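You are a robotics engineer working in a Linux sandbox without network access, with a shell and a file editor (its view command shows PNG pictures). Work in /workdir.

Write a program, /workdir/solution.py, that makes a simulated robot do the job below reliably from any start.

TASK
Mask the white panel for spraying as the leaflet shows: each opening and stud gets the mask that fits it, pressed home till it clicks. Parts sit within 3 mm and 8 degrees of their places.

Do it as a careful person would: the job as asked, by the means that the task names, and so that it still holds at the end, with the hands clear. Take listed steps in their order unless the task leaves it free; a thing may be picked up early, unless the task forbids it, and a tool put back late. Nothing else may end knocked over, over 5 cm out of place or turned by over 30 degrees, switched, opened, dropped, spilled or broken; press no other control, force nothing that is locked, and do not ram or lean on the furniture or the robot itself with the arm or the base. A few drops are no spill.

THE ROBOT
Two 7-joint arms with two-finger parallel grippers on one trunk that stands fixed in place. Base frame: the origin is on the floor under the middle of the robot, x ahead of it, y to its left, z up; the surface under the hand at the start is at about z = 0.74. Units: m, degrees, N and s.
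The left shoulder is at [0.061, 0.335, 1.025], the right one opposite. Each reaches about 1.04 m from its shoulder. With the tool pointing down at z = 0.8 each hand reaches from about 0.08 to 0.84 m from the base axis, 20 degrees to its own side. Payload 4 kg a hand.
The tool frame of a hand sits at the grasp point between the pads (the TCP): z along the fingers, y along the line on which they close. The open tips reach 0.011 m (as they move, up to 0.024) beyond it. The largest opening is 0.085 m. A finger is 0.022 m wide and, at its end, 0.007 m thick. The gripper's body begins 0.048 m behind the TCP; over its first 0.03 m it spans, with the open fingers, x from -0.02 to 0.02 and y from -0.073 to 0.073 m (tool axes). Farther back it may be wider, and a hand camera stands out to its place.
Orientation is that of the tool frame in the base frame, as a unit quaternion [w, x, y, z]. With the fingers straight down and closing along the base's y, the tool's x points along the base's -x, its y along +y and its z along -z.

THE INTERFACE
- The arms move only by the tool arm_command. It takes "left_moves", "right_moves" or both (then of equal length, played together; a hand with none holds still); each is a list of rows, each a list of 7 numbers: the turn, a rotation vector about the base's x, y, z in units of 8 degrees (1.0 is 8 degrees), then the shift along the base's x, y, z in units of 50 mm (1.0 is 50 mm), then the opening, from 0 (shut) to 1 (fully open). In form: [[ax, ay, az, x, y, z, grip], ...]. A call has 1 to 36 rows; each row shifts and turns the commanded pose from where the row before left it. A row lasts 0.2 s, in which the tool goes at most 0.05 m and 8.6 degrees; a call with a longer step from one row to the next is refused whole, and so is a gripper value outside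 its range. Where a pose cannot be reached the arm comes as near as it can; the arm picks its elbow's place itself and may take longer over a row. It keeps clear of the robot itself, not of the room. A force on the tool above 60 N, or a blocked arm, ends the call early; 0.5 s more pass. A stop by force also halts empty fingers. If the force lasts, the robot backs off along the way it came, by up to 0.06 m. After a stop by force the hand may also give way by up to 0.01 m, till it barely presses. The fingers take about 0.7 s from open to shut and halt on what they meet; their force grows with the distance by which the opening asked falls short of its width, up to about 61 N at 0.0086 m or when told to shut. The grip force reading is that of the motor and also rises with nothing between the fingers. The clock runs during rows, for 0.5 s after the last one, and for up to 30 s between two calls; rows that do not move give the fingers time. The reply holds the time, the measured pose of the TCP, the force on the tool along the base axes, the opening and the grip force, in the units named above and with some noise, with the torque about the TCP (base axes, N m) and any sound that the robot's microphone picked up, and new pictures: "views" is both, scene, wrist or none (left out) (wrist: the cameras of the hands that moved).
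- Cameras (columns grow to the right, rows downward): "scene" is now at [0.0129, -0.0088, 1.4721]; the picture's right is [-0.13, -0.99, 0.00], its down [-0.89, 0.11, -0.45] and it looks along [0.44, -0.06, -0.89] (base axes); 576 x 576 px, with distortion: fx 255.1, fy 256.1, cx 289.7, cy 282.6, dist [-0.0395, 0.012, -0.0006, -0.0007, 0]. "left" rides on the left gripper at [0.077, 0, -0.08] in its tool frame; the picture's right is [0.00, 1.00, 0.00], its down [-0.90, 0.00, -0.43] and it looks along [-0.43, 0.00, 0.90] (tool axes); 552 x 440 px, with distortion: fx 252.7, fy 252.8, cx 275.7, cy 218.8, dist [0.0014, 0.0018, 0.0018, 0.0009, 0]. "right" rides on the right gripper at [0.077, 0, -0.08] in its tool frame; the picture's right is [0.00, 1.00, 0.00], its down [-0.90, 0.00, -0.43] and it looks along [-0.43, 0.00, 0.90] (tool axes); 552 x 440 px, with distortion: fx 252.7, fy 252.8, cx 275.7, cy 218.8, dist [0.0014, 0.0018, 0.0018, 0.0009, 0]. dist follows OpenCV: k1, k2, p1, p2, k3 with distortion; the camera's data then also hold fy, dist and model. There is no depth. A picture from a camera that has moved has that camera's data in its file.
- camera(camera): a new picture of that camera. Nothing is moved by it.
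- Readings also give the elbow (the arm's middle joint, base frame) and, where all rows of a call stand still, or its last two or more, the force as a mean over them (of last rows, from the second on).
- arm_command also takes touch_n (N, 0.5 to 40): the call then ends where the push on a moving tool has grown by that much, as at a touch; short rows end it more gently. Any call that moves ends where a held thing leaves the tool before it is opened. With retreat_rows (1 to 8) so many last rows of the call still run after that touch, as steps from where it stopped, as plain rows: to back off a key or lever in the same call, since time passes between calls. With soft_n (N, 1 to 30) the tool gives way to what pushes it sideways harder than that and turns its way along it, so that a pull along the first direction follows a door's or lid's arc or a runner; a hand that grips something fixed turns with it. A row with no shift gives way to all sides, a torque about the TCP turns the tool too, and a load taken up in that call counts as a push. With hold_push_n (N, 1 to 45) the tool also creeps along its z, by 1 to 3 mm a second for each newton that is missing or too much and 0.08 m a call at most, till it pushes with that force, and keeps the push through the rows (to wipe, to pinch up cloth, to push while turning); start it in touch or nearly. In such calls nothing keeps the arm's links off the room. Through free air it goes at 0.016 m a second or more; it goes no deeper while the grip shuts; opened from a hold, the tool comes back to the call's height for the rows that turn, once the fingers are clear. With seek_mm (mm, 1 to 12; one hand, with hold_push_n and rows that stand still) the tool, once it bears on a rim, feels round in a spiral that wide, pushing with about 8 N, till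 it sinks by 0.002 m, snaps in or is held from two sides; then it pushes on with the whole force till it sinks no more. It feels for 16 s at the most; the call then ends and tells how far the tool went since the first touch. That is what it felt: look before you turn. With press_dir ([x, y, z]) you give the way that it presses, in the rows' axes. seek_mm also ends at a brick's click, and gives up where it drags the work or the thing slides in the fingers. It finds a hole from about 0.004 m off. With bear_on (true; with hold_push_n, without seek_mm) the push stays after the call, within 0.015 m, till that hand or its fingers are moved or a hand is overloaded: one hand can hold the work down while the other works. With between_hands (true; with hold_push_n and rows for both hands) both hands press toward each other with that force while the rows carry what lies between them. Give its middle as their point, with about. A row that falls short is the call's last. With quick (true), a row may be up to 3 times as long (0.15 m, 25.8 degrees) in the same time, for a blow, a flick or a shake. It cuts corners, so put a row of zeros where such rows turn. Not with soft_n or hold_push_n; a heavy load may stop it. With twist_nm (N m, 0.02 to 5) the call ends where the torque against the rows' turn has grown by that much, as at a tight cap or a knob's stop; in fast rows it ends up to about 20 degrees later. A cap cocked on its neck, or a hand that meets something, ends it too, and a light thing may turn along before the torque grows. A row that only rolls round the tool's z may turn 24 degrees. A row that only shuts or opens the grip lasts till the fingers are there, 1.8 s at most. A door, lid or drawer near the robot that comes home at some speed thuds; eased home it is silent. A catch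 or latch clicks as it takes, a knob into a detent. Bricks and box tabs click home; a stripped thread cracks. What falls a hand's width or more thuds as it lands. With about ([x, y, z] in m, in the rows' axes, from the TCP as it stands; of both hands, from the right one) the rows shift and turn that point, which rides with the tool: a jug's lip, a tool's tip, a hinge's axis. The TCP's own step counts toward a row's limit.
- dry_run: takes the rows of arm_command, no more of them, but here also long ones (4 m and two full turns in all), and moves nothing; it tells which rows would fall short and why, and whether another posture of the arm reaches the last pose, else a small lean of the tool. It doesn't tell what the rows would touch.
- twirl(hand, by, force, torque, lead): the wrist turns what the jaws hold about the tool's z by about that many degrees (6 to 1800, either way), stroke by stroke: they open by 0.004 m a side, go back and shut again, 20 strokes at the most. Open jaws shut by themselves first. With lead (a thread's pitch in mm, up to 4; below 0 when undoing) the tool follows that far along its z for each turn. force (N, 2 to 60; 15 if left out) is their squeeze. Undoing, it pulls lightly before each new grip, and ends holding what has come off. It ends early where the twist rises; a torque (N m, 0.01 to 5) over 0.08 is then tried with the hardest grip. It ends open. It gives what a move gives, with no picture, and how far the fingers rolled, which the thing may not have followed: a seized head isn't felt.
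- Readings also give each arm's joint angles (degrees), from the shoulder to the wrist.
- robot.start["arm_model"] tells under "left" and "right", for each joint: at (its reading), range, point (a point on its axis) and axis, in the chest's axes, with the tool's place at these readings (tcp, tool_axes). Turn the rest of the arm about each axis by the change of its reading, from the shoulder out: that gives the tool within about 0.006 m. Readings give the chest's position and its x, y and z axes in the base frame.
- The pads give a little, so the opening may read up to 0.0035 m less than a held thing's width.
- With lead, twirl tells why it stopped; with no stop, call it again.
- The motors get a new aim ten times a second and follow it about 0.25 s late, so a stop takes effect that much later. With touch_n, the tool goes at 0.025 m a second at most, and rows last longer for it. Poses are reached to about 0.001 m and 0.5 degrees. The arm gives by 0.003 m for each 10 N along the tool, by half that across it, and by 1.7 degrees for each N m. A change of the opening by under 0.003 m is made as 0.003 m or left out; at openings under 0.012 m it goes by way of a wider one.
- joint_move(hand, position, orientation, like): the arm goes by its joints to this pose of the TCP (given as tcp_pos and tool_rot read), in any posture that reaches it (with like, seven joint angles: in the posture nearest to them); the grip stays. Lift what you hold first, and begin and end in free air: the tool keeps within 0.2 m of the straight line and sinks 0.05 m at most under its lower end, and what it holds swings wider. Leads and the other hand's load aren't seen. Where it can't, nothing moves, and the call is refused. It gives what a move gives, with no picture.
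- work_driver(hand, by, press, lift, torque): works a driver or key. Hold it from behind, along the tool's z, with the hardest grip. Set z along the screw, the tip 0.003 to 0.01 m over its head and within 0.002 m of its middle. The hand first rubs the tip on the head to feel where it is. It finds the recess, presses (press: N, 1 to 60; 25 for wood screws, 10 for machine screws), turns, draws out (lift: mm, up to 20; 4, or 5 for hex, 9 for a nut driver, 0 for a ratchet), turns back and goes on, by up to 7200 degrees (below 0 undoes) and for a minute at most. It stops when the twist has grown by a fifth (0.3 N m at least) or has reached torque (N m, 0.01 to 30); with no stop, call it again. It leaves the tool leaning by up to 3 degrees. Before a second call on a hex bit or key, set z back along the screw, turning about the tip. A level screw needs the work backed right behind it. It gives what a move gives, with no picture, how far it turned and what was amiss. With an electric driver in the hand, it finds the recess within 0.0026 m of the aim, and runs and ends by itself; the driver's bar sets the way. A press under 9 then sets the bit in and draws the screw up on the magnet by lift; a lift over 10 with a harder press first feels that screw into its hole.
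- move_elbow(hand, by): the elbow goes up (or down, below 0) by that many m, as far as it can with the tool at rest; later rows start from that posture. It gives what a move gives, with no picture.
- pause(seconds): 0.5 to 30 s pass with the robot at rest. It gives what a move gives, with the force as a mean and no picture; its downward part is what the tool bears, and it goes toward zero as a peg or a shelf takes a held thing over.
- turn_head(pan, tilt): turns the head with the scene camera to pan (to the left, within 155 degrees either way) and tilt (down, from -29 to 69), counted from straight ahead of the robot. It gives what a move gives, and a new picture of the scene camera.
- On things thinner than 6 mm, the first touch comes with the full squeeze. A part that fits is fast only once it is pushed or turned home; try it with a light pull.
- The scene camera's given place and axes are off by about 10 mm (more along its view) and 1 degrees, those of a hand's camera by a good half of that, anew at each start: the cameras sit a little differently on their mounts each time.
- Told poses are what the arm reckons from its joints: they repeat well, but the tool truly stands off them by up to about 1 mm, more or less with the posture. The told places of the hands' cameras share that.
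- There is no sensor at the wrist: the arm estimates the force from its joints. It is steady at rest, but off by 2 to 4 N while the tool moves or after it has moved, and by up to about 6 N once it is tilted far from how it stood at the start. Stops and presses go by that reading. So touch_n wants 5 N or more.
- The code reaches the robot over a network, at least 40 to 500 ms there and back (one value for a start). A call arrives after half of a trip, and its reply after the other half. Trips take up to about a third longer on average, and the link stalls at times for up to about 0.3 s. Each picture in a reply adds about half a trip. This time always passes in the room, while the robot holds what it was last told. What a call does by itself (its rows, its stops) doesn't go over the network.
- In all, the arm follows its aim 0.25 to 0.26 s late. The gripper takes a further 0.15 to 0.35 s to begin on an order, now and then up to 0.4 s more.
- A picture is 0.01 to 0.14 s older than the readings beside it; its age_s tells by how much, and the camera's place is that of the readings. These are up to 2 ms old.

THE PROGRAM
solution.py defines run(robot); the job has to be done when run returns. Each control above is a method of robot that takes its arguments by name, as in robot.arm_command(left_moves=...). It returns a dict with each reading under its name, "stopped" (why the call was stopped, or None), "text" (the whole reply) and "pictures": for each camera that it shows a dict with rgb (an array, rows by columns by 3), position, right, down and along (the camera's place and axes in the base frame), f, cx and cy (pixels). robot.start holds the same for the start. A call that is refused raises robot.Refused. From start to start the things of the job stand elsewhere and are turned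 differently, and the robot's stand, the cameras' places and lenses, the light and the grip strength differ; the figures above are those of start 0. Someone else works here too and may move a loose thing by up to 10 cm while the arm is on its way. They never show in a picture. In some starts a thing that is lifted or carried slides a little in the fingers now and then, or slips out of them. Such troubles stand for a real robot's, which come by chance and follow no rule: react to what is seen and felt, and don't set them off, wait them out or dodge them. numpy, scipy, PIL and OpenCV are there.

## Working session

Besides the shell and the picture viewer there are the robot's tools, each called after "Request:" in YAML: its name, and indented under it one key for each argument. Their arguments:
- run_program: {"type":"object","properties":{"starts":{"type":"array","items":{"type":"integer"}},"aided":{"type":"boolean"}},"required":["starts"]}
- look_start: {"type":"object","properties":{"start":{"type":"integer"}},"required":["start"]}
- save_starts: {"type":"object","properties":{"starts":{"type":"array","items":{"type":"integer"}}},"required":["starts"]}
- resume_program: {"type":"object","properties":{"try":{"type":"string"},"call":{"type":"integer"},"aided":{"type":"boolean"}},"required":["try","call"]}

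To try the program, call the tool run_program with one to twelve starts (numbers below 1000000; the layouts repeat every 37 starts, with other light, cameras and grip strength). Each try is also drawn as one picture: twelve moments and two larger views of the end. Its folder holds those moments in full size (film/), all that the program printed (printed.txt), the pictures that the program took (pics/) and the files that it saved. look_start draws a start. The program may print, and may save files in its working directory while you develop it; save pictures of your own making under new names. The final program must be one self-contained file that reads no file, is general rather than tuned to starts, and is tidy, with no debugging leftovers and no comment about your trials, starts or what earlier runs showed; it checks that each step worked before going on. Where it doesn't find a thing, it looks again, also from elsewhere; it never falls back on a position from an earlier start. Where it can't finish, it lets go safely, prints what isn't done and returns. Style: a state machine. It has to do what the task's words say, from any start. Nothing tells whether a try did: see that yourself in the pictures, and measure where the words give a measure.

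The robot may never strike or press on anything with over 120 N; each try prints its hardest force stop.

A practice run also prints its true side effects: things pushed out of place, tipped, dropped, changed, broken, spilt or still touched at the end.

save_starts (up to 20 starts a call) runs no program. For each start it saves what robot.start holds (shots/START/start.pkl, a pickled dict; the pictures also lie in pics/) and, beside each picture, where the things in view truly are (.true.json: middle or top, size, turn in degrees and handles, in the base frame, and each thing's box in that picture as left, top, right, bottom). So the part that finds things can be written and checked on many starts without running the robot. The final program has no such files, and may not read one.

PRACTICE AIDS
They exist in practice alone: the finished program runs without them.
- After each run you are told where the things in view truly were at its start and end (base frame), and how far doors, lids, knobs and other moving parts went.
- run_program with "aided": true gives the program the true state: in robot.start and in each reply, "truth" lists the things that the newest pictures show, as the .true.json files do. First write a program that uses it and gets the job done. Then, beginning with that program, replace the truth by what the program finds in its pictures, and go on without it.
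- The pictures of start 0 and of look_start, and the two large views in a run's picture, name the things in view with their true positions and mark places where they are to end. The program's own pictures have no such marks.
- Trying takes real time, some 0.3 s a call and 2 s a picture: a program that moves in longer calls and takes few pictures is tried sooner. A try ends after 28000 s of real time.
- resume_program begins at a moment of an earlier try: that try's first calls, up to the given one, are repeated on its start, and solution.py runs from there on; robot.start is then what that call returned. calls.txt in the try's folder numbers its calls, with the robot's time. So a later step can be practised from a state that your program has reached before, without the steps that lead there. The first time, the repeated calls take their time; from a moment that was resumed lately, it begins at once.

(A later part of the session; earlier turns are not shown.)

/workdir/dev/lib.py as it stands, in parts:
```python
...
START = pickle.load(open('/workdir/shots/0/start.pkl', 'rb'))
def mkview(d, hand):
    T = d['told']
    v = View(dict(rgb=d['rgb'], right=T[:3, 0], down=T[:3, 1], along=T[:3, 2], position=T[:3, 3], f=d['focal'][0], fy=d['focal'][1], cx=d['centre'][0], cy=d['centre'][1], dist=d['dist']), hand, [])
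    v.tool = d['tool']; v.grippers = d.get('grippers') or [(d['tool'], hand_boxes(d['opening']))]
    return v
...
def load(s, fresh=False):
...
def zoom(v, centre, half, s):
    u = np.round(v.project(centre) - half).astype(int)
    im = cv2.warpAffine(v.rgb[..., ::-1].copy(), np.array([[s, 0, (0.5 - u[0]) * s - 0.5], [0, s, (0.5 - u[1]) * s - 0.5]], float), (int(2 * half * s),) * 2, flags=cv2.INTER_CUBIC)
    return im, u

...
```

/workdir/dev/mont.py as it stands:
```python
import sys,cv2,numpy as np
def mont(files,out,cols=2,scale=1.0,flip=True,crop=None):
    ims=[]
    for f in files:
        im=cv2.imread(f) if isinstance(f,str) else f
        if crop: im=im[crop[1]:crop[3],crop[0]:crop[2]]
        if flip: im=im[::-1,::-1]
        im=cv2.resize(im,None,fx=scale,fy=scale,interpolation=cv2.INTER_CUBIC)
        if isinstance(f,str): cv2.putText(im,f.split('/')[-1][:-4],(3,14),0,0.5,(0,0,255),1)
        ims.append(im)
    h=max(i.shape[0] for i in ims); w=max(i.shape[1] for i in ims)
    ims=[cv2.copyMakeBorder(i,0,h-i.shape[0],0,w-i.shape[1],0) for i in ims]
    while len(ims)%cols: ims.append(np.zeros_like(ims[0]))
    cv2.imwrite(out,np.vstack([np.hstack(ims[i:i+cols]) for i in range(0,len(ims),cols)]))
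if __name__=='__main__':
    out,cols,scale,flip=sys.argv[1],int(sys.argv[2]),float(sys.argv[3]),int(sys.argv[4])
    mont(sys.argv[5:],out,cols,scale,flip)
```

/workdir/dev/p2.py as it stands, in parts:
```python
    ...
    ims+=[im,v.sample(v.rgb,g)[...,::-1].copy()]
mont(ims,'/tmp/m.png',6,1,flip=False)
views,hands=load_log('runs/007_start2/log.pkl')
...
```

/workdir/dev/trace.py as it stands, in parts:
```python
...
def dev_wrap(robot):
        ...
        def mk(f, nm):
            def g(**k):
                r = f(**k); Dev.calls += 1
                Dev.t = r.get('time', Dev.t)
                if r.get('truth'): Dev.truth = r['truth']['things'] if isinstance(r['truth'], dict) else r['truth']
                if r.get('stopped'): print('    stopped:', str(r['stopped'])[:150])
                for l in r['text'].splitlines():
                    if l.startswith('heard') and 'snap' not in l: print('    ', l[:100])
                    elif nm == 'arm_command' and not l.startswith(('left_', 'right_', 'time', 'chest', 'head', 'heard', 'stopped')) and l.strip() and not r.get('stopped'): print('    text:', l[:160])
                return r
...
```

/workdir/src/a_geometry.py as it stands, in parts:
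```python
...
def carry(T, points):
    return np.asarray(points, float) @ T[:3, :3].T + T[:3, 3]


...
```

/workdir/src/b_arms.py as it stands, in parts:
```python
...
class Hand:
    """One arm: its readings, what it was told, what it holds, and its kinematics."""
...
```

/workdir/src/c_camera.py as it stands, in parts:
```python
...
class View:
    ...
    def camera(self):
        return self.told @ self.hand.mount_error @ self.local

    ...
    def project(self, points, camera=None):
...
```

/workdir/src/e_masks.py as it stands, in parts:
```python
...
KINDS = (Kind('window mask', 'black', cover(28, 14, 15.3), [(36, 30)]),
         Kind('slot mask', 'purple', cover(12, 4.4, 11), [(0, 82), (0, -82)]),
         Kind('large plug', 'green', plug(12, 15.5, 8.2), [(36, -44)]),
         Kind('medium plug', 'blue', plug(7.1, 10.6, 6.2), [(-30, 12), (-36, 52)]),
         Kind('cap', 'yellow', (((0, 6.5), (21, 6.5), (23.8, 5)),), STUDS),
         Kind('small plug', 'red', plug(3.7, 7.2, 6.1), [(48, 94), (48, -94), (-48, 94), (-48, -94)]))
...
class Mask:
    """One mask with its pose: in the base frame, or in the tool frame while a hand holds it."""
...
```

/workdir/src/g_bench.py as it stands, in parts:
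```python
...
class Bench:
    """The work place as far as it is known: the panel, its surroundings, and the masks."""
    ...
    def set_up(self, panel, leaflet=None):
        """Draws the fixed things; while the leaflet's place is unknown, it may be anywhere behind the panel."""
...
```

```bash
cd /workdir && sed -i "s/'time', 'chest', 'head', 'heard', 'stopped'/'time', 'chest', 'head', 'heard', 'stopped', 'left joints', 'right joints', 'stops so'/" dev/trace.py && grep -v 'text: \(left joints\|right joints\|stops so\)' runs/010_start2/printed.txt | cut -c1-250 | head -130; ls runs/010_start2
```

```text
[0 0s] LOCATE 
    found b0.93 p0.91 p0.90 g0.94 b0.90 b0.92 y0.90 y0.88 y0.87 r0.88 r0.88 r0.87 r0.87 panel [575.1 -99.4]
[19 22s] PICK black [-178  203   16] tilt 0 left cost 0.6 lean 0 pitch 0 w 11 gap 4.0 
    reg 43 [-0.2 -0.  -0.4  0.2 -0.3 -0.1]
    fit 0.96 d [-0.1 -0.3  0.1] 0.0deg terr [-0.5 -0.5 -0. ] 0
[25 41s] SEAT left open 11.6 pitch 0
seat: the hands are in each other's way
[27 45s] RECOVER left open 11.2 pitch 0
[29 47s] SEAT left open 11.2 pitch 0
    reg 182 [-1.2  0.3 -0.4  0.7 -1.8 -1.8]
    reg 259 [ 0.5  1.6  0.5 -0.3 -3.3  0.9]
    fit 0.94 d [ 0.7  2.9 -2. ] 8.0deg terr [-0.1  2.9 -2.4] 7
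[32 51s] SEAT left open 11.2 pitch 8
    reg 195 [-1.1  0.1 -0.4 -0.6 -1.5 -1.2]
    reg 281 [ 0.7  2.   0.9  1.4 -2.7 -0.9]
    fit 0.93 d [-0.1  0.9 -2.3] 5.5deg terr [ 0.4  2.6 -4.6] -3
    stopped: stopped in row 3 (left hand): the arm was blocked; the commanded pose is now the measured one
    press 8.1:-0(1,1) 4.6:1(1,1) 2.3:1(0,1) 2.1:4(-0,2) 1.9:7(-2,3) 2.0:9(0,2) 2.2:13(-2,4) 2.2:15(-1,4) 2.3:19(-2,3) 2.3:21(-3,3) 2.2:23(-3,3) 2.2:27(-4,3) 2.1:29(-4,4) 2.0:32(-4,3) 1.8:35(-5,4) 1.1:37(-4,3) -0.8:38(-5,4) -0.9:41(-3,2) -1.0:41(-4,3)
[61 89s] PRESS 
    press 8.7:0(0,0) 7.2:1(-1,1) 4.8:2(1,-1) 4.8:5(0,-1) 4.7:10(-3,-1) 4.7:14(-4,-3) 4.6:16(-4,-1) 4.6:20(-4,-2) 4.6:22(-3,-2) 4.5:27(-4,-3) 4.5:29(-3,-2) 4.5:33(-5,-3) 4.5:35(-3,-1) 4.3:40(-7,-2) 4.3:42(-5,-1) 4.3:46(-5,-1) 4.2:48(-4,-1) 4.2:52(-5,-
press: the window mask doesn't go home
[85 122s] RECOVER 
[87 125s] SURVEY 
    found b0.78 p0.91 p0.90 g0.94 b0.90 b0.91 y0.90 y0.89 y0.86 r0.89 r0.88 r0.87 r0.86 panel [575.1 -99.4]
[106 148s] PICK black [33 27 57] tilt 0 right cost 0.8 lean 12 pitch 12 w 12 gap 4.0 MOVE 
    reg 229 [ 1.8  1.3  0.7  2.7 -0.3 -2.4]
    fit 0.72 d [3.1 0.7 0. ] 0.0deg terr [ 0.4 -0.2  2.3] -6
[114 175s] SET_DOWN right open 12.4 pitch 12
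[119 190s] PICK black [-159  110   16] tilt 0 right cost 0.5 lean 0 pitch 0 w 11 gap 4.0 
    reg 40 [ 1.2  0.4 -0.7 -2.2  4.7 -9.6]
    fit 0.66 d [4.6 1.5 0. ] 0.0deg terr [-18.4  -1.8  -2. ] -5
pick: the window mask is not where it was
[121 196s] RECOVER 
[123 199s] SURVEY 
    found b0.94 p0.91 p0.89 g0.94 b0.90 b0.91 y0.90 y0.89 y0.86 r0.89 r0.85 r0.86 r0.88 panel [575.1 -99.4]
[142 225s] PICK black [-136  114   19] tilt 6 right cost 0.6 lean 6 pitch 0 w 11 gap 4.0 
    reg 142 [ 0.1 -0.3 -0.1  0.5  1.1 -1.6]
    fit 0.97 d [ 0.6 -0.4 -1. ] 2.1deg terr [-0.   0.1  0.1] -1
[150 246s] SEAT right open 11.2 pitch 0
    reg 178 [-0.1  1.2  0.7  2.  -1.7 -1.8]
    reg 345 [-0.5 -2.5  0.5 -1.3 -2.7  0.9]
    fit 0.85 d [ 1.8  1.6 -0.2] 1.7deg terr [ 0.6  0.7 -1.1] 1
    press 7.6:1(-1,-1) 4.9:0(-0,-1) 2.6:-1(1,-1) 2.3:3(2,-2) 1.8:6(1,-2) 1.7:9(0,-1) 1.6:12(-1,-2) 1.5:17(-2,-2) 1.4:18(-1,-1) 1.3:22(-2,-2) 1.2:27(-4,-3) 1.1:29(-4,-2) 0.6:32(-4,-2)* 0.6:4(3,-2) lat [1.1 0. ] 0.4deg open 12.0
    fit 0.97 d [0.6 0.1 0.2] 0.3deg terr [ 0.6  0.8 -0.8] 0
[176 282s] PICK purple [168 272   8] tilt 96 left cost 1.9 lean 6 pitch 90 w 31 gap 4.0 
    reg 9 [ 0.5  0.4  0.  -0.5  0.9  1.4]
    fit 0.95 d [0.2 0.1 0. ] 0.3deg terr [-0.3  0.9 -0.8] 0
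[184 302s] HAND_OVER left open 29.6 pitch 90
    fit 0.96 d [-0.6  1.6 -1.8] 3.4deg terr [-0.6  0.5 -2.2] -3
[195 324s] SEAT right open 11.2 pitch 0
    reg 173 [ 0.1  0.7  0.9  0.7 -2.1 -3. ]
    reg 230 [-0.9 -1.9  0.6 -2.4 -1.3  1.3]
    fit 0.93 d [ 1.8 -0.1  2.2] 1.3deg terr [ 1.1  1.1 -1.5] 0
    press 7.5:0(0,-1) 5.4:1(-0,-1) 2.3:1(0,-3) 1.9:2(1,-3) 1.6:6(1,-3) 1.4:10(-0,-5) 1.4:13(-1,-4) 1.3:16(-2,-4) 1.2:20(-2,-4) 1.2:23(-3,-5) 0.9:27(-3,-5) 0.2:28(-2,-2)* 0.2:5(-1,-3) lat [ 1.4 -0.2] 1.0deg open 12.0
    fit 0.96 d [ 0.3 -0.   0.1] 0.5deg terr [ 0.2  0.6 -0.9] 1
[222 366s] PICK purple [ 36 296   8] tilt 96 left cost 1.5 lean 12 pitch 98 w 31 gap 4.0 MOVE 
    reg 50 [ 0.3  0.4 -0.7 -0.3 -1.8 -0.2]
    fit 0.94 d [-0.1  0.1  0. ] 0.4deg terr [-0.8  0.6 -0.8] 0
[230 384s] SET_DOWN left open 28.8 pitch 98
[234 392s] PICK purple [-150   90    8] tilt 96 left cost 1.8 lean 4 pitch 100 w 31 gap 4.0 
    reg 96 [-0.2 -0.4 -0.1  0.8  2.6 -0.4]
    fit 0.94 d [ 0.1  0.6 -0. ] 5.1deg terr [ 0.2  0.6 -0.8] 0
[242 407s] HAND_OVER left open 29.6 pitch 100
    fit 0.81 d [-0.7 -2.3 -0.2] 0.7deg terr [-0.1 -2.1  0.4] 1
[251 426s] SEAT right open 11.2 pitch 0
    reg 176 [-0.3  1.   0.6  0.8 -0.1 -2. ]
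    reg 267 [-0.4 -2.5  0.6 -0.5 -2.   1.2]
    fit 0.93 d [ 1.5  0.7 -3.7] 1.6deg terr [ 1.   0.  -0.6] 2
    press 8.1:1(-1,-0) 4.7:2(-0,-0) 2.6:0(0,0) 1.7:2(1,-0) 1.5:8(-0,0) 1.4:11(-0,-0) 1.3:16(-1,0) 1.2:19(-3,-1) 1.1:23(-4,-2) 0.1:27(-5,-2)* 0.2:4(2,-0) lat [0.7 0. ] 0.5deg open 12.0
    fit 0.96 d [ 0.3 -0.  -0. ] 0.7deg terr [ 0.6  0.6 -1. ] 1
[274 467s] PICK green [-155 -172   17] tilt 0 right cost 0.1 lean 0 pitch 0 w 17 gap 4.0 
    reg 65 [ 0.3  1.1  0.4 -1.5  5.1  1. ]
    fit 0.96 d [-0.  -0.   0.1] 0.0deg terr [ 1.   0.8 -0.5] 0
[282 484s] SEAT right open 14.8 pitch 0
    reg 224 [ 0.2 -0.3  0.4 -0.1 -0.4 -1.7]
    reg 250 [-1.  -1.9  0.3  0.1 -2.   1.1]
    fit 0.96 d [ 3.2 -0.3 -0.5] 1.9deg terr [ 0.4  1.4 -1.2] 2
    press 8.7:0(-0,-2) 6.6:-1(0,-2) 4.5:-1(2,-1) 1.7:-1(1,-2) 1.2:2(1,-1) 1.1:6(2,0) 1.0:9(1,-0) 0.9:13(-1,-0) 0.8:17(-2,-1) 0.7:20(-1,-0) 0.6:24(-3,1) -0.4:27(-4,-0)* -0.4:3(2,-0) lat [0.7 0.4] 0.4deg open 15.6
    fit 0.97 d [ 0.2  0.1 -0.3] 0.5deg terr [ 0.3  0.8 -1.5] 0
[303 515s] PICK blue [-96  30  10] tilt 100 right cost 1.4 lean 0 pitch 100 w 21 gap 4.0 
    reg 149 [ 0.3  1.6  1.   0.4 -0.1 -1.3]
    fit 0.93 d [-0.3  0.   0.1] 0.2deg terr [0.1 0.5 0.3] -1
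[311 534s] HAND_OVER right open 19.2 pitch 100
    fit 0.93 d [ 0.9  0.5 -2.6] 2.8deg terr [ 0.1  1.9 -0.4] 2
[319 551s] SEAT left open 12.0 pitch 10
    reg 209 [-0.3 -0.1  0.3 -0.9  1.1  0.8]
    reg 178 [-0.2  1.3  0.7  0.9 -1.1 -0.2]
    fit 0.94 d [ 1.1  1.8 -2.7] 0.9deg terr [ 0.3  0.6 -0.8] -0
    press 8.6:0(1,-0) 6.2:1(-1,1) 4.6:2(0,1) 1.6:2(1,0) 1.5:4(-0,2) 1.4:7(-0,2) 1.3:11(-0,1) 1.3:13(0,2) 0.3:17(-4,3)* 0.3:2(-0,1) lat [-0.1  0. ] 0.4deg open 12.4
    fit 0.96 d [-0.1  0.1 -0.4] 0.1deg terr [-0.   0.7 -1.6] 0
[341 583s] PICK blue [-171 -260   10] tilt 100 right cost 1.5 lean 10 pitch 110 w 21 gap 4.0 
    reg 47 [-0.   1.   0.3 -0.3 -0.7 -1.6]
    fit 0.94 d [-0.4  0.3  0. ] 0.6deg terr [-0.1  0.2  0.3] -1
[347 596s] HAND_OVER right open 19.6 pitch 110
    fit 0.76 d [1.6 2.3 0.8] 1.7deg terr [ 0.8  2.2 -0.7] -0
    fit 0.76 d [ 1.5 -2.4  4.3] 1.8deg terr [ 0.7  2.4 -0.7] -0
    fit 0.76 d [ 1.5 -0.5  4.6] 18.6deg terr [ 0.7  1.7 -0.8] 0
    fit 0.55 d [1.6 4.2 2.1] 13.0deg terr [0.9 0.5 3.4] -34
    fit 0.52 d [-2.3 -6.   3.8] 3.3deg terr [-3.1 -0.5 -7.8] 42
    fit 0.51 d [1.7 1.8 1.9] 20.6deg terr [ 0.9 -3.7  2.9] -50
[357 613s] SEAT left open 11.6 pitch 0
    reg 188 [-0.  -0.1 -0.  -1.   1.1  0.6]
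    reg 172 [-0.1 -0.1 -0.5  1.4 -0.1 -0.4]
    fit 0.95 d [-1.5  0.2 -1.9] 2.5deg terr [-0.   0.2 -0.5] 1
    press 9.5:1(1,0) 6.7:2(0,-1) 4.6:1(-1,0) 2.4:2(0,0) 2.1:6(1,0) 1.9:9(0,-1) 1.6:12(-1,1) 1.3:16(-1,1) 0.5:18(-4,3)* 0.4:4(-1,0) lat [-0.4 -0.3] 0.1deg open 12.4
    fit 0.94 d [ 0.   0.2 -0.1] 0.2deg terr [-0.   0.7 -1.3] 0
[379 643s] PICK yellow [-151  -12    7] tilt 90 right cost 1.6 lean 0 pitch 90 w 13 gap 4.0 hollow 0.07
    reg 71 [ 0.7  1.3  1.1 -0.6 -1.  -1.3]
    fit 0.92 d [0.  0.2 0. ] 0.1deg terr [0.9 1.  0.3] 0
    hollow -0.25
[381 651s] PICK yellow [ -13 -185   20] tilt 90 right cost 1.6 lean 0 pitch 90 w 13 gap 4.0 hollow 0.31
    reg 124 [ 0.3  0.2  0.2  0.9 -1.5 -1.5]
    fit 0.93 d [-0.  -0.2 -0. ] 0.2deg terr [ 0.1  0.3 -0.4] 0
    hollow -0.26
[389 667s] HAND_OVER right open 8.8 pitch 90
    fit 0.74 d [ 3.4 -0.  -1.4] 1.1deg terr [ 2.9  1.3 -0.9] 1
    fit 0.73 d [ 3.4 -3.9  2.8] 1.0deg terr [ 2.9  1.6 -0.9] 0
    fit 0.73 d [ 3.4 -2.7  3.1] 16.8deg terr [ 2.9  1.1 -0.8] 3
    fit 0.74 d [ 3.5  4.  -4.8] 17.8deg terr [ 3.   1.4 -1. ] -2
    fit 0.50 d [ 3.3 -4.9  5.1] 18.7deg terr [ 2.8  1.9 -6. ] 59
    fit 0.70 d [ 3.4  6.9 -0.6] 5.6deg terr [2.9 1.6 2.9] -44
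    hollow 1.63
hand over: the second hand missed the cap
[399 688s] RECOVER right open 8.8 pitch 91
[401 690s] HAND_OVER right open 8.8 pitch 91
    fit 0.65 d [0.3 0.8 0.2] 1.5deg terr [ 3.5  2.8 -0.5] -1
    fit 0.61 d [ 0.2 -2.7  4.3] 2.6deg terr [ 3.4  3.6 -0.6] -2
    fit 0.68 d [ 0.  -2.   4.8] 16.1deg terr [ 3.4  2.1 -0.2] 4
    fit 0.56 d [ 0.3  5.5 -3.5] 12.3deg terr [ 3.4  4.1 -0.8] -7
    fit 0.64 d [-0.6 -4.6 12.7] 26.3deg terr [3.3 2.2 0.7] 14
calls.txt
film
film.png
fits0.png
fits1.png
fits2.png
fits3.png
fits4.png
fits5.png
pics
printed.txt
records.pkl
solution.py
```

View /workdir/runs/010_start2/fits0.png

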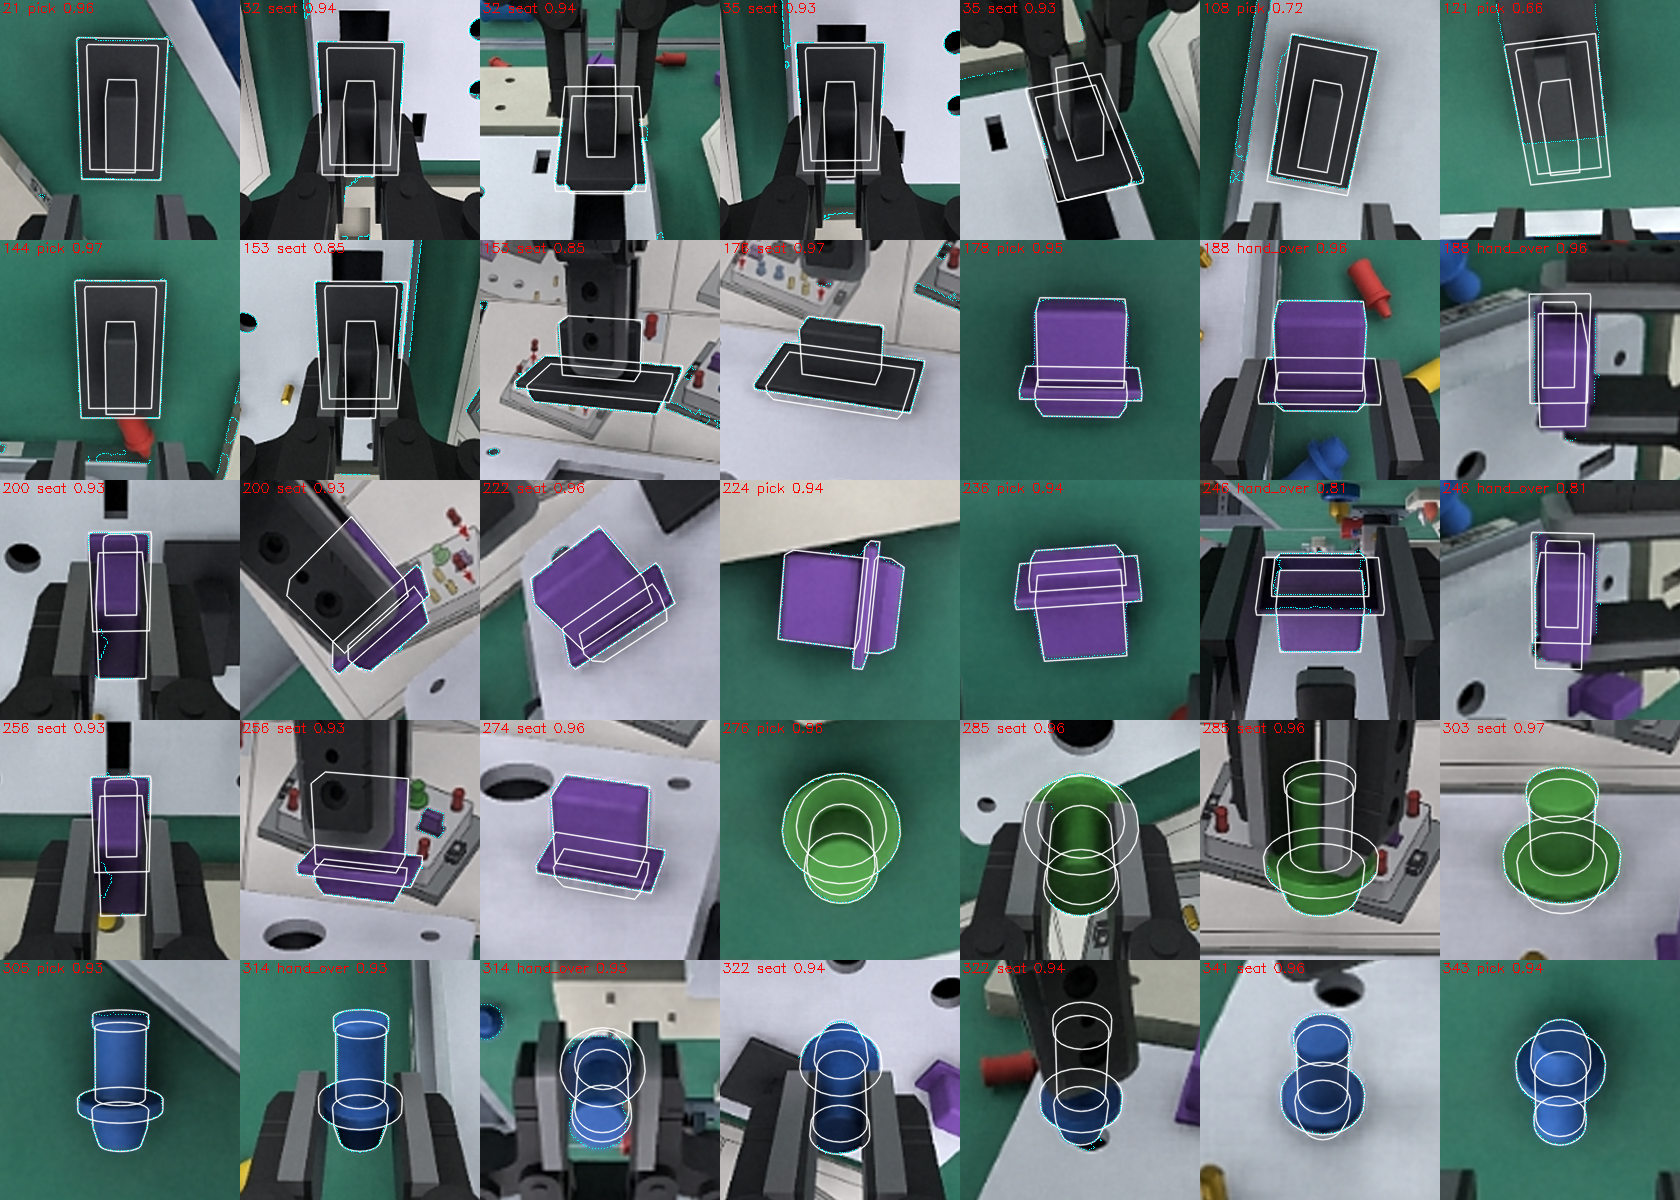

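View /workdir/runs/010_start2/fits1.png

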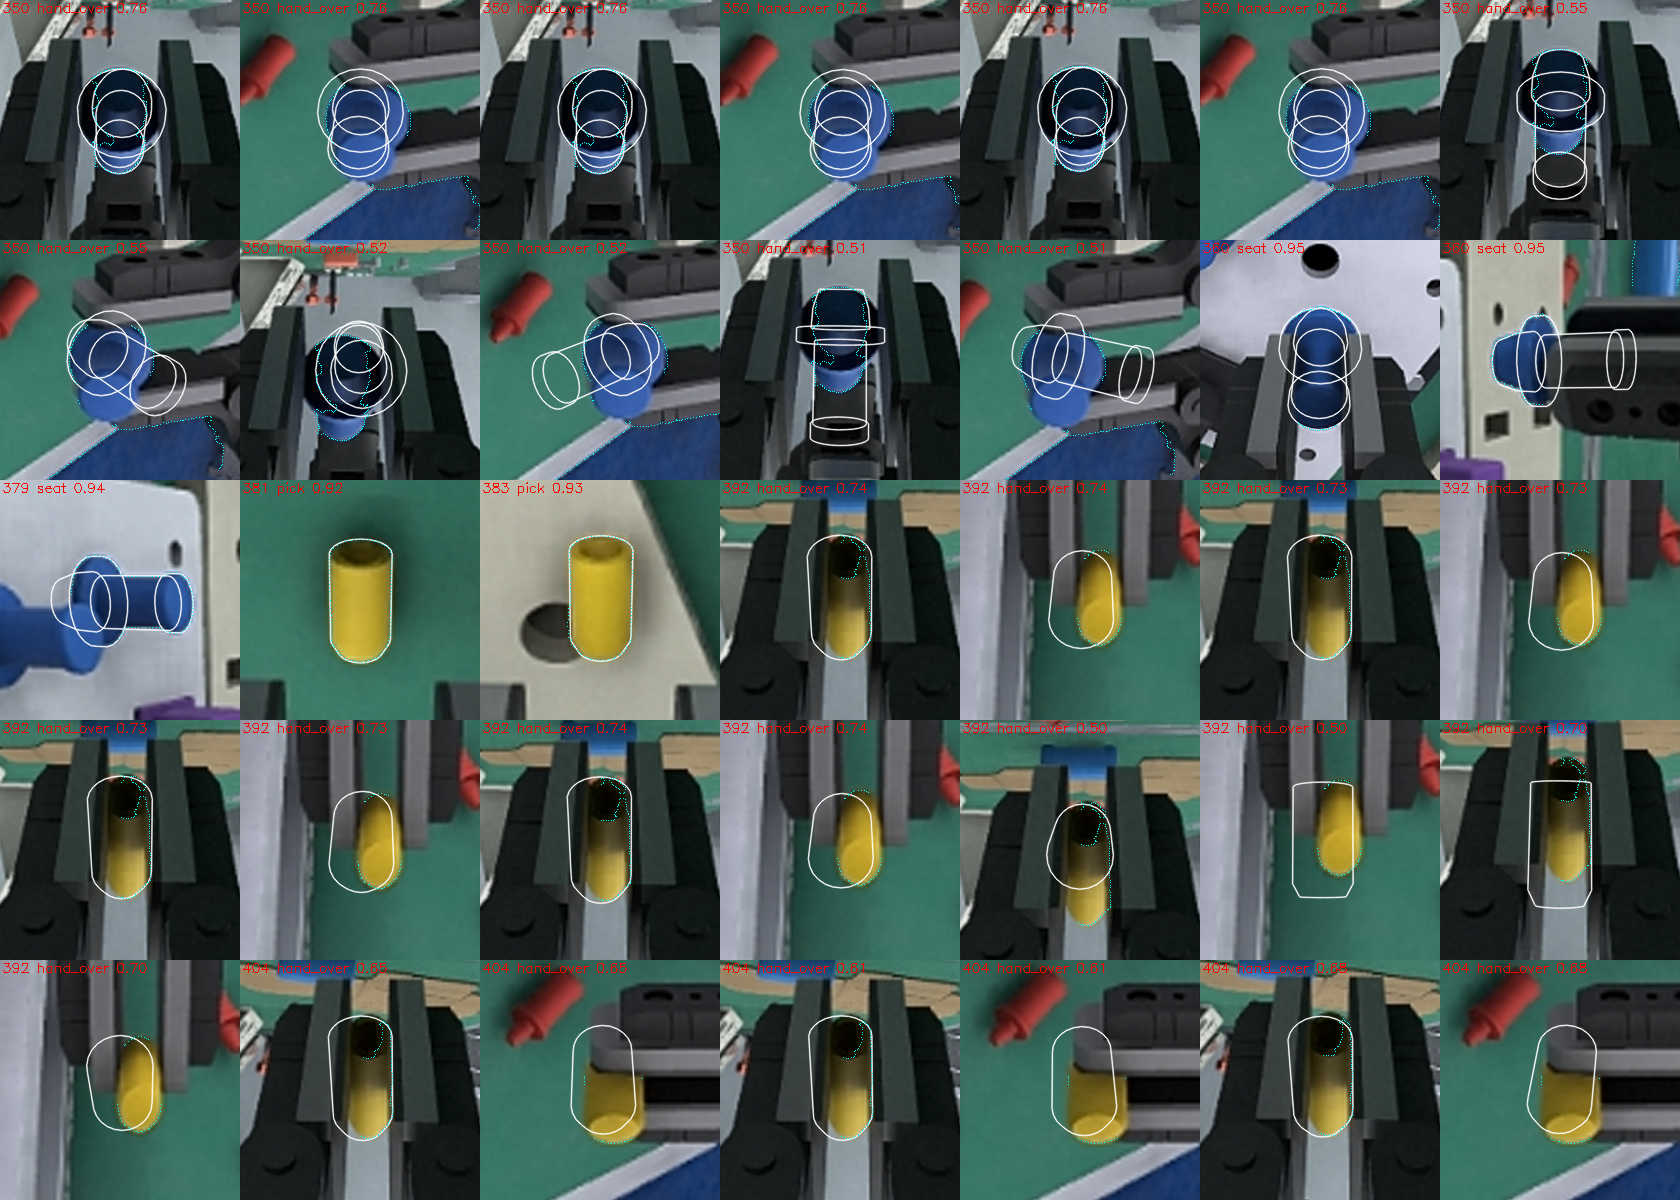

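```bash
cd /workdir && grep -v 'text: \(left joints\|right joints\|stops so\)' runs/010_start2/printed.txt | cut -c1-200 | tail -n +131 | grep -v '    fit\|  reg' | head -70; cat >> dev/lib.py <<'EOF'
def records(run):
    out = []
    for r in pickle.load(open(glob.glob(f'/workdir/runs/{run}*/records.pkl')[0], 'rb')):
        vs = []
        for d in r['views']:
            h = Hand(d['hand'], START); h.mount_error, h.white, h.pose = d['mount'], d['white'], d['tool']
            v = mkview(d, h); v.local, v.doubt = d['local'], d['doubt']; vs.append(v)
        r['views'] = vs; out.append(r)
    return out
def bench_of(r):
    d = r['bench']; b = Bench(); b.set_up(d['panel'], d['leaflet']); b.clutter = d['clutter']
    for k, T, flat in d['loose']: m = Mask(KINDS[k], T); m.flat = flat; b.loose.append(m)
    for k, i, T in d['seated']: b.seated[KINDS[k], i] = Mask(KINDS[k], T)
    return b
def big(v, centre, half_m=0.03, size=560, gamma=0.7):
    half = int(half_m * v.focal[0] / ((centre - v.eye) @ v.camera[:3, 2])); z = size / half / 2
    im, u = zoom(v, centre, half, z)
    return np.clip((im / 255.) ** gamma * 255, 0, 255).astype(np.uint8), u, z
def draw(im, u, z, v, m, col=(255, 255, 255)):
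    for p in m.kind.pieces:
        uv = (v.project(carry(m.pose, p)) - u + 0.5) * z - 0.5
        cv2.polylines(im, [cv2.convexHull(np.round(uv * 8).astype(np.int32))], True, col, 1, cv2.LINE_AA, 3)
EOF
cat > dev/v1.py <<'EOF'
import sys; sys.path.insert(0,'dev')
from lib import *
R=records(sys.argv[1]); calls=list(map(int,sys.argv[2:])); ims=[]
for r in R:
    if r['call'] in calls:
        if r['load']:
            n,k,T=r['load']; own=[v for v in r['views'] if v.hand.name==n][0]; m=Mask(KINDS[k],own.tool@T)
        else: m=Mask(KINDS[r['mask'][0]],r['mask'][1])
        for v in r['views'][:2]:
            im,u,z=big(v,m.middle,m.kind.radius+0.015,400); draw(im,u,z,v,m); cv2.putText(im,'%d %s'%(r['call'],r['state']),(2,14),0,0.5,(0,0,255)); ims.append(im)
mont(ims,'/tmp/m.png',4,1,flip=False)
EOF
python3 dev/v1.py 010 379 381 389 401 150 32
```

```text
    hollow 0.00
[411 705s] SEAT left open 9.2 pitch 10
[414 713s] SEAT left open 9.2 pitch 2
    press 13.9:3(-1,1) 13.9:6(-2,1) 13.8:8(-1,2) 13.7:12(-0,0) 13.6:3(-1,-0) lat [ 1.4 -0.1] 0.5deg open 8.8
seat: the cap didn't go in
[429 731s] RECOVER left open 8.8 pitch 3
[431 733s] SEAT left open 8.8 pitch 3
    press 14.2:5(-1,0) 14.2:7(-1,-1) 14.2:11(-2,0) 14.1:4(0,-1) lat [ 0.5 -0.7] 0.1deg open 8.8
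seat: the cap didn't go in
[445 750s] RECOVER left open 8.8 pitch 2
[447 752s] SEAT left open 8.8 pitch 2
    press 13.3:3(0,0) 13.3:6(-2,2) 13.3:10(-2,3) 13.3:12(-1,2) 13.3:3(1,1) lat [ 0.3 -0.5] 0.2deg open 8.8
seat: the cap didn't go in
[462 769s] RECOVER left open 8.8 pitch 6
[464 772s] SET_DOWN left open 8.8 pitch 6
[468 783s] PICK yellow [-120   40    7] tilt 90 right cost 1.6 lean 0 pitch 90 w 13 gap 4.0 hollow 1.68
    hollow 0.73
[470 790s] PICK yellow [-151  -11    7] tilt 90 right cost 1.6 lean 0 pitch 90 w 13 gap 4.0 hollow 0.19
    hollow 0.22
[477 802s] HAND_OVER right open 8.8 pitch 90
    hollow -1.43
[480 809s] SET_DOWN right open 8.8 pitch 98
    stopped: stopped in row 8 (right hand): the force on the tool changed by as much as was asked; the commanded pose now lies on the row's line, as far along as t
[484 822s] PICK yellow [-150   90    7] tilt 90 right cost 1.6 lean 0 pitch 90 w 13 gap 4.0 hollow 1.02
    hollow -0.41
[492 835s] HAND_OVER right open 8.4 pitch 90
    hollow 0.00
[496 846s] HAND_OVER right open 8.0 pitch 150
    hollow 0.56
[499 848s] HAND_OVER right open 8.0 pitch 108
    hollow 0.00
hand over: the second hand missed the cap
[509 867s] RECOVER right open 8.0 pitch 114
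[511 869s] HAND_OVER right open 8.0 pitch 114
    hollow 0.00
hand over: the second hand missed the cap
[521 882s] RECOVER right open 8.0 pitch 112
[523 885s] SET_DOWN right open 8.0 pitch 112
[528 899s] PICK yellow [-151   91    7] tilt 90 right cost 1.6 lean 0 pitch 90 w 13 gap 4.0 hollow 1.18
    hollow -0.26
[536 911s] HAND_OVER right open 8.4 pitch 90
    hollow 0.00
hand over: the second hand missed the cap
[547 934s] RECOVER right open 8.4 pitch 95
[549 937s] HAND_OVER right open 8.4 pitch 95
    hollow 1.88
[552 942s] HAND_OVER right open 8.4 pitch 88
    hollow 1.35
hand over: the second hand missed the cap
[561 959s] RECOVER right open 8.4 pitch 89
[563 962s] HAND_OVER right open 8.4 pitch 89
    hollow 1.76
[566 967s] SET_DOWN right open 8.4 pitch 87
[570 977s] PICK yellow [-150   90    7] tilt 90 right cost 1.6 lean 0 pitch 90 w 13 gap 4.0 hollow 5.90
    hollow 0.33
[578 990s] HAND_OVER right open 8.0 pitch 90
    hollow 0.00
[581 994s] SET_DOWN right open 8.4 pitch 45
    stopped: stopped in row 7 (right hand): the force on the tool changed by as much as was asked; the commanded pose now lies on the row's line, as far along as t
[586 1008s] GIVE_UP 
[586 1008s] FINISH 
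not done: 3 x cap
not done: 4 x small plug
END calls 587 sim 1012 real 929 seated 6
```

View /tmp/m.png

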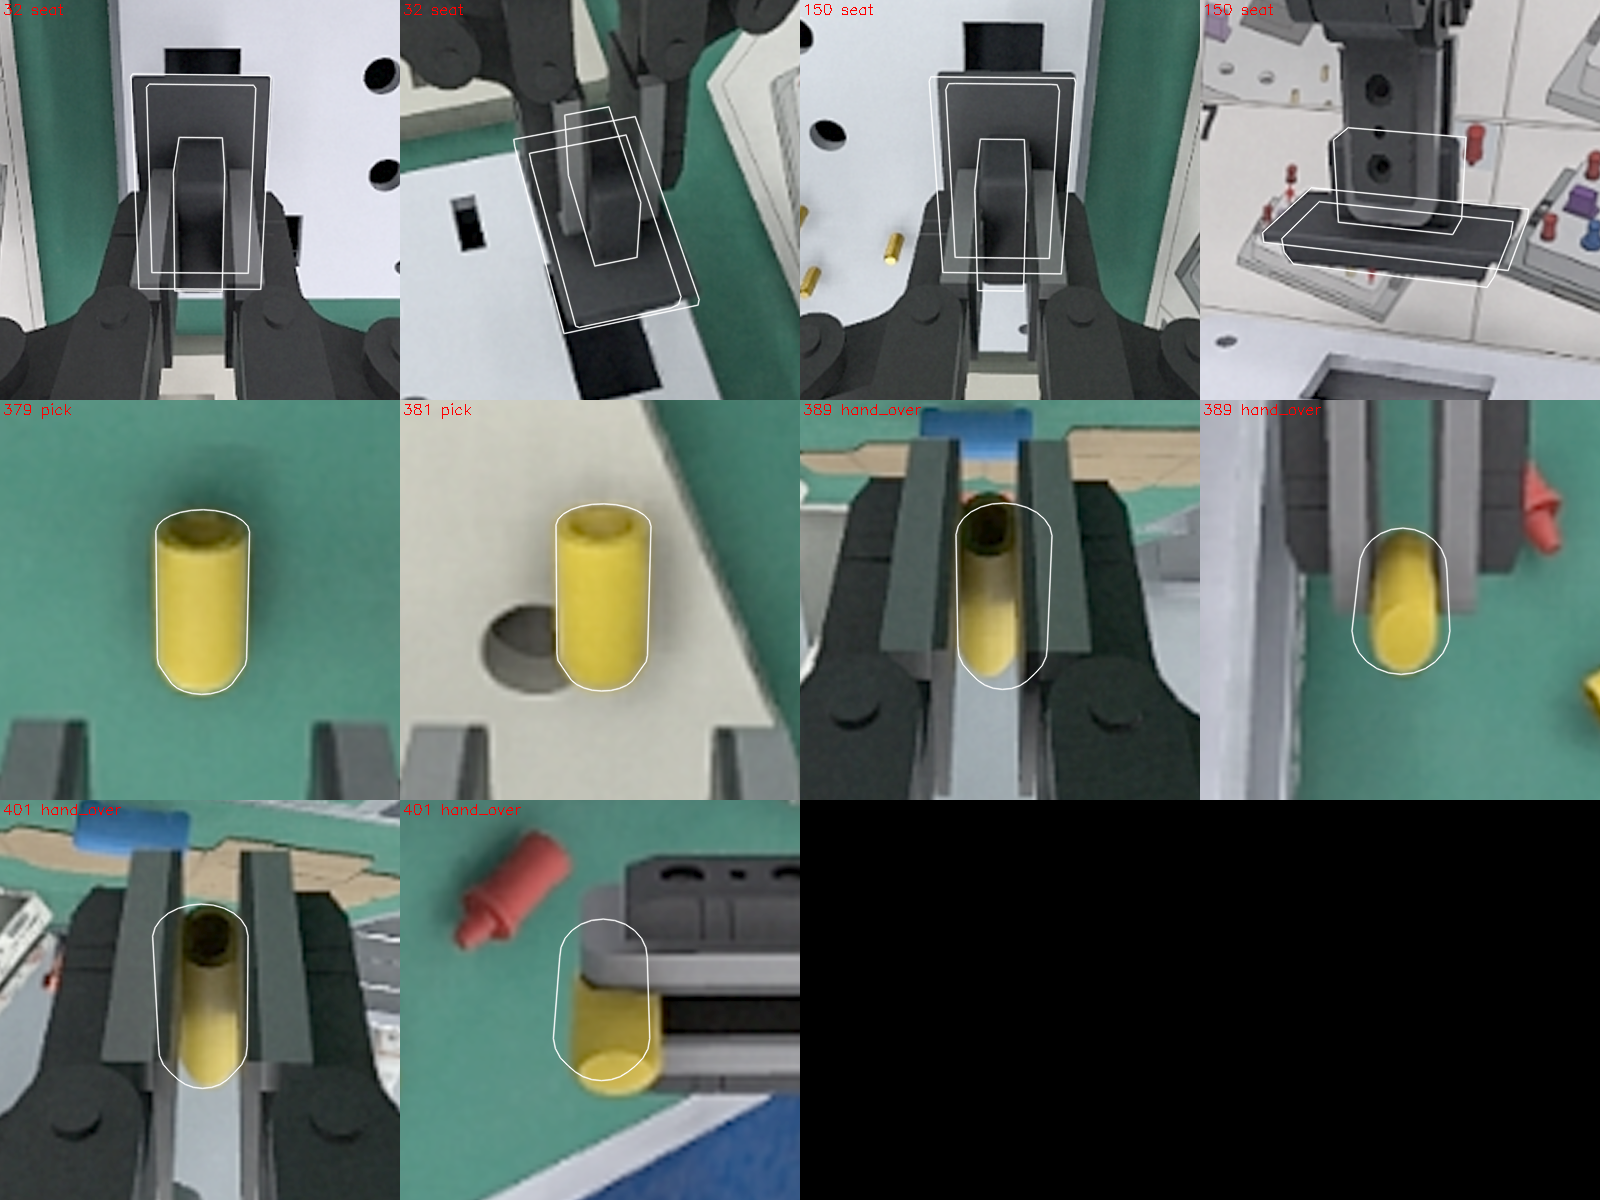

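```bash
cd /workdir; ls; ls dev runs; wc -l src/*.py; cat dev/build.sh
```

```text
dev
pics
runs
shots
solution.py
src
start0
dev:
ba0.py
ba1.py
base.py
build.sh
c1.py
cam.py
col.py
f1.py
f2.py
g1.py
g2.py
g3.py
ik.py
k1.py
k2.py
kin.py
lib.py
mont.py
o1.py
o2.py
o3.py
p1.py
p2.py
p3.py
panel0.py
s1.py
tmp_survey.py
trace.py
v1.py
w1.py
w2.py
x4.npy

runs:
002_start1
003_start2
004_start2
005_start2
006_start2
007_start2
008_start0
008_start4
009_start1
009_start10
009_start14
009_start15
009_start16
009_start2
009_start3
009_start5
009_start6
009_start8
010_start2
  133 src/a_geometry.py
  165 src/b_arms.py
   96 src/c_camera.py
  185 src/d_panel.py
   86 src/e_masks.py
  244 src/f_fit.py
  224 src/g_bench.py
  180 src/h_rig.py
  316 src/i_plan.py
  379 src/j_job.py
 2008 total
#!/bin/bash
cd /workdir
if [ "$1" = final ]; then cat src/*.py > solution.py; else cat src/*.py dev/trace.py $1 > solution.py; fi
python3 -c "compile(open('solution.py').read(),'s','exec'); exec(open('solution.py').read())" && wc -l solution.py
```

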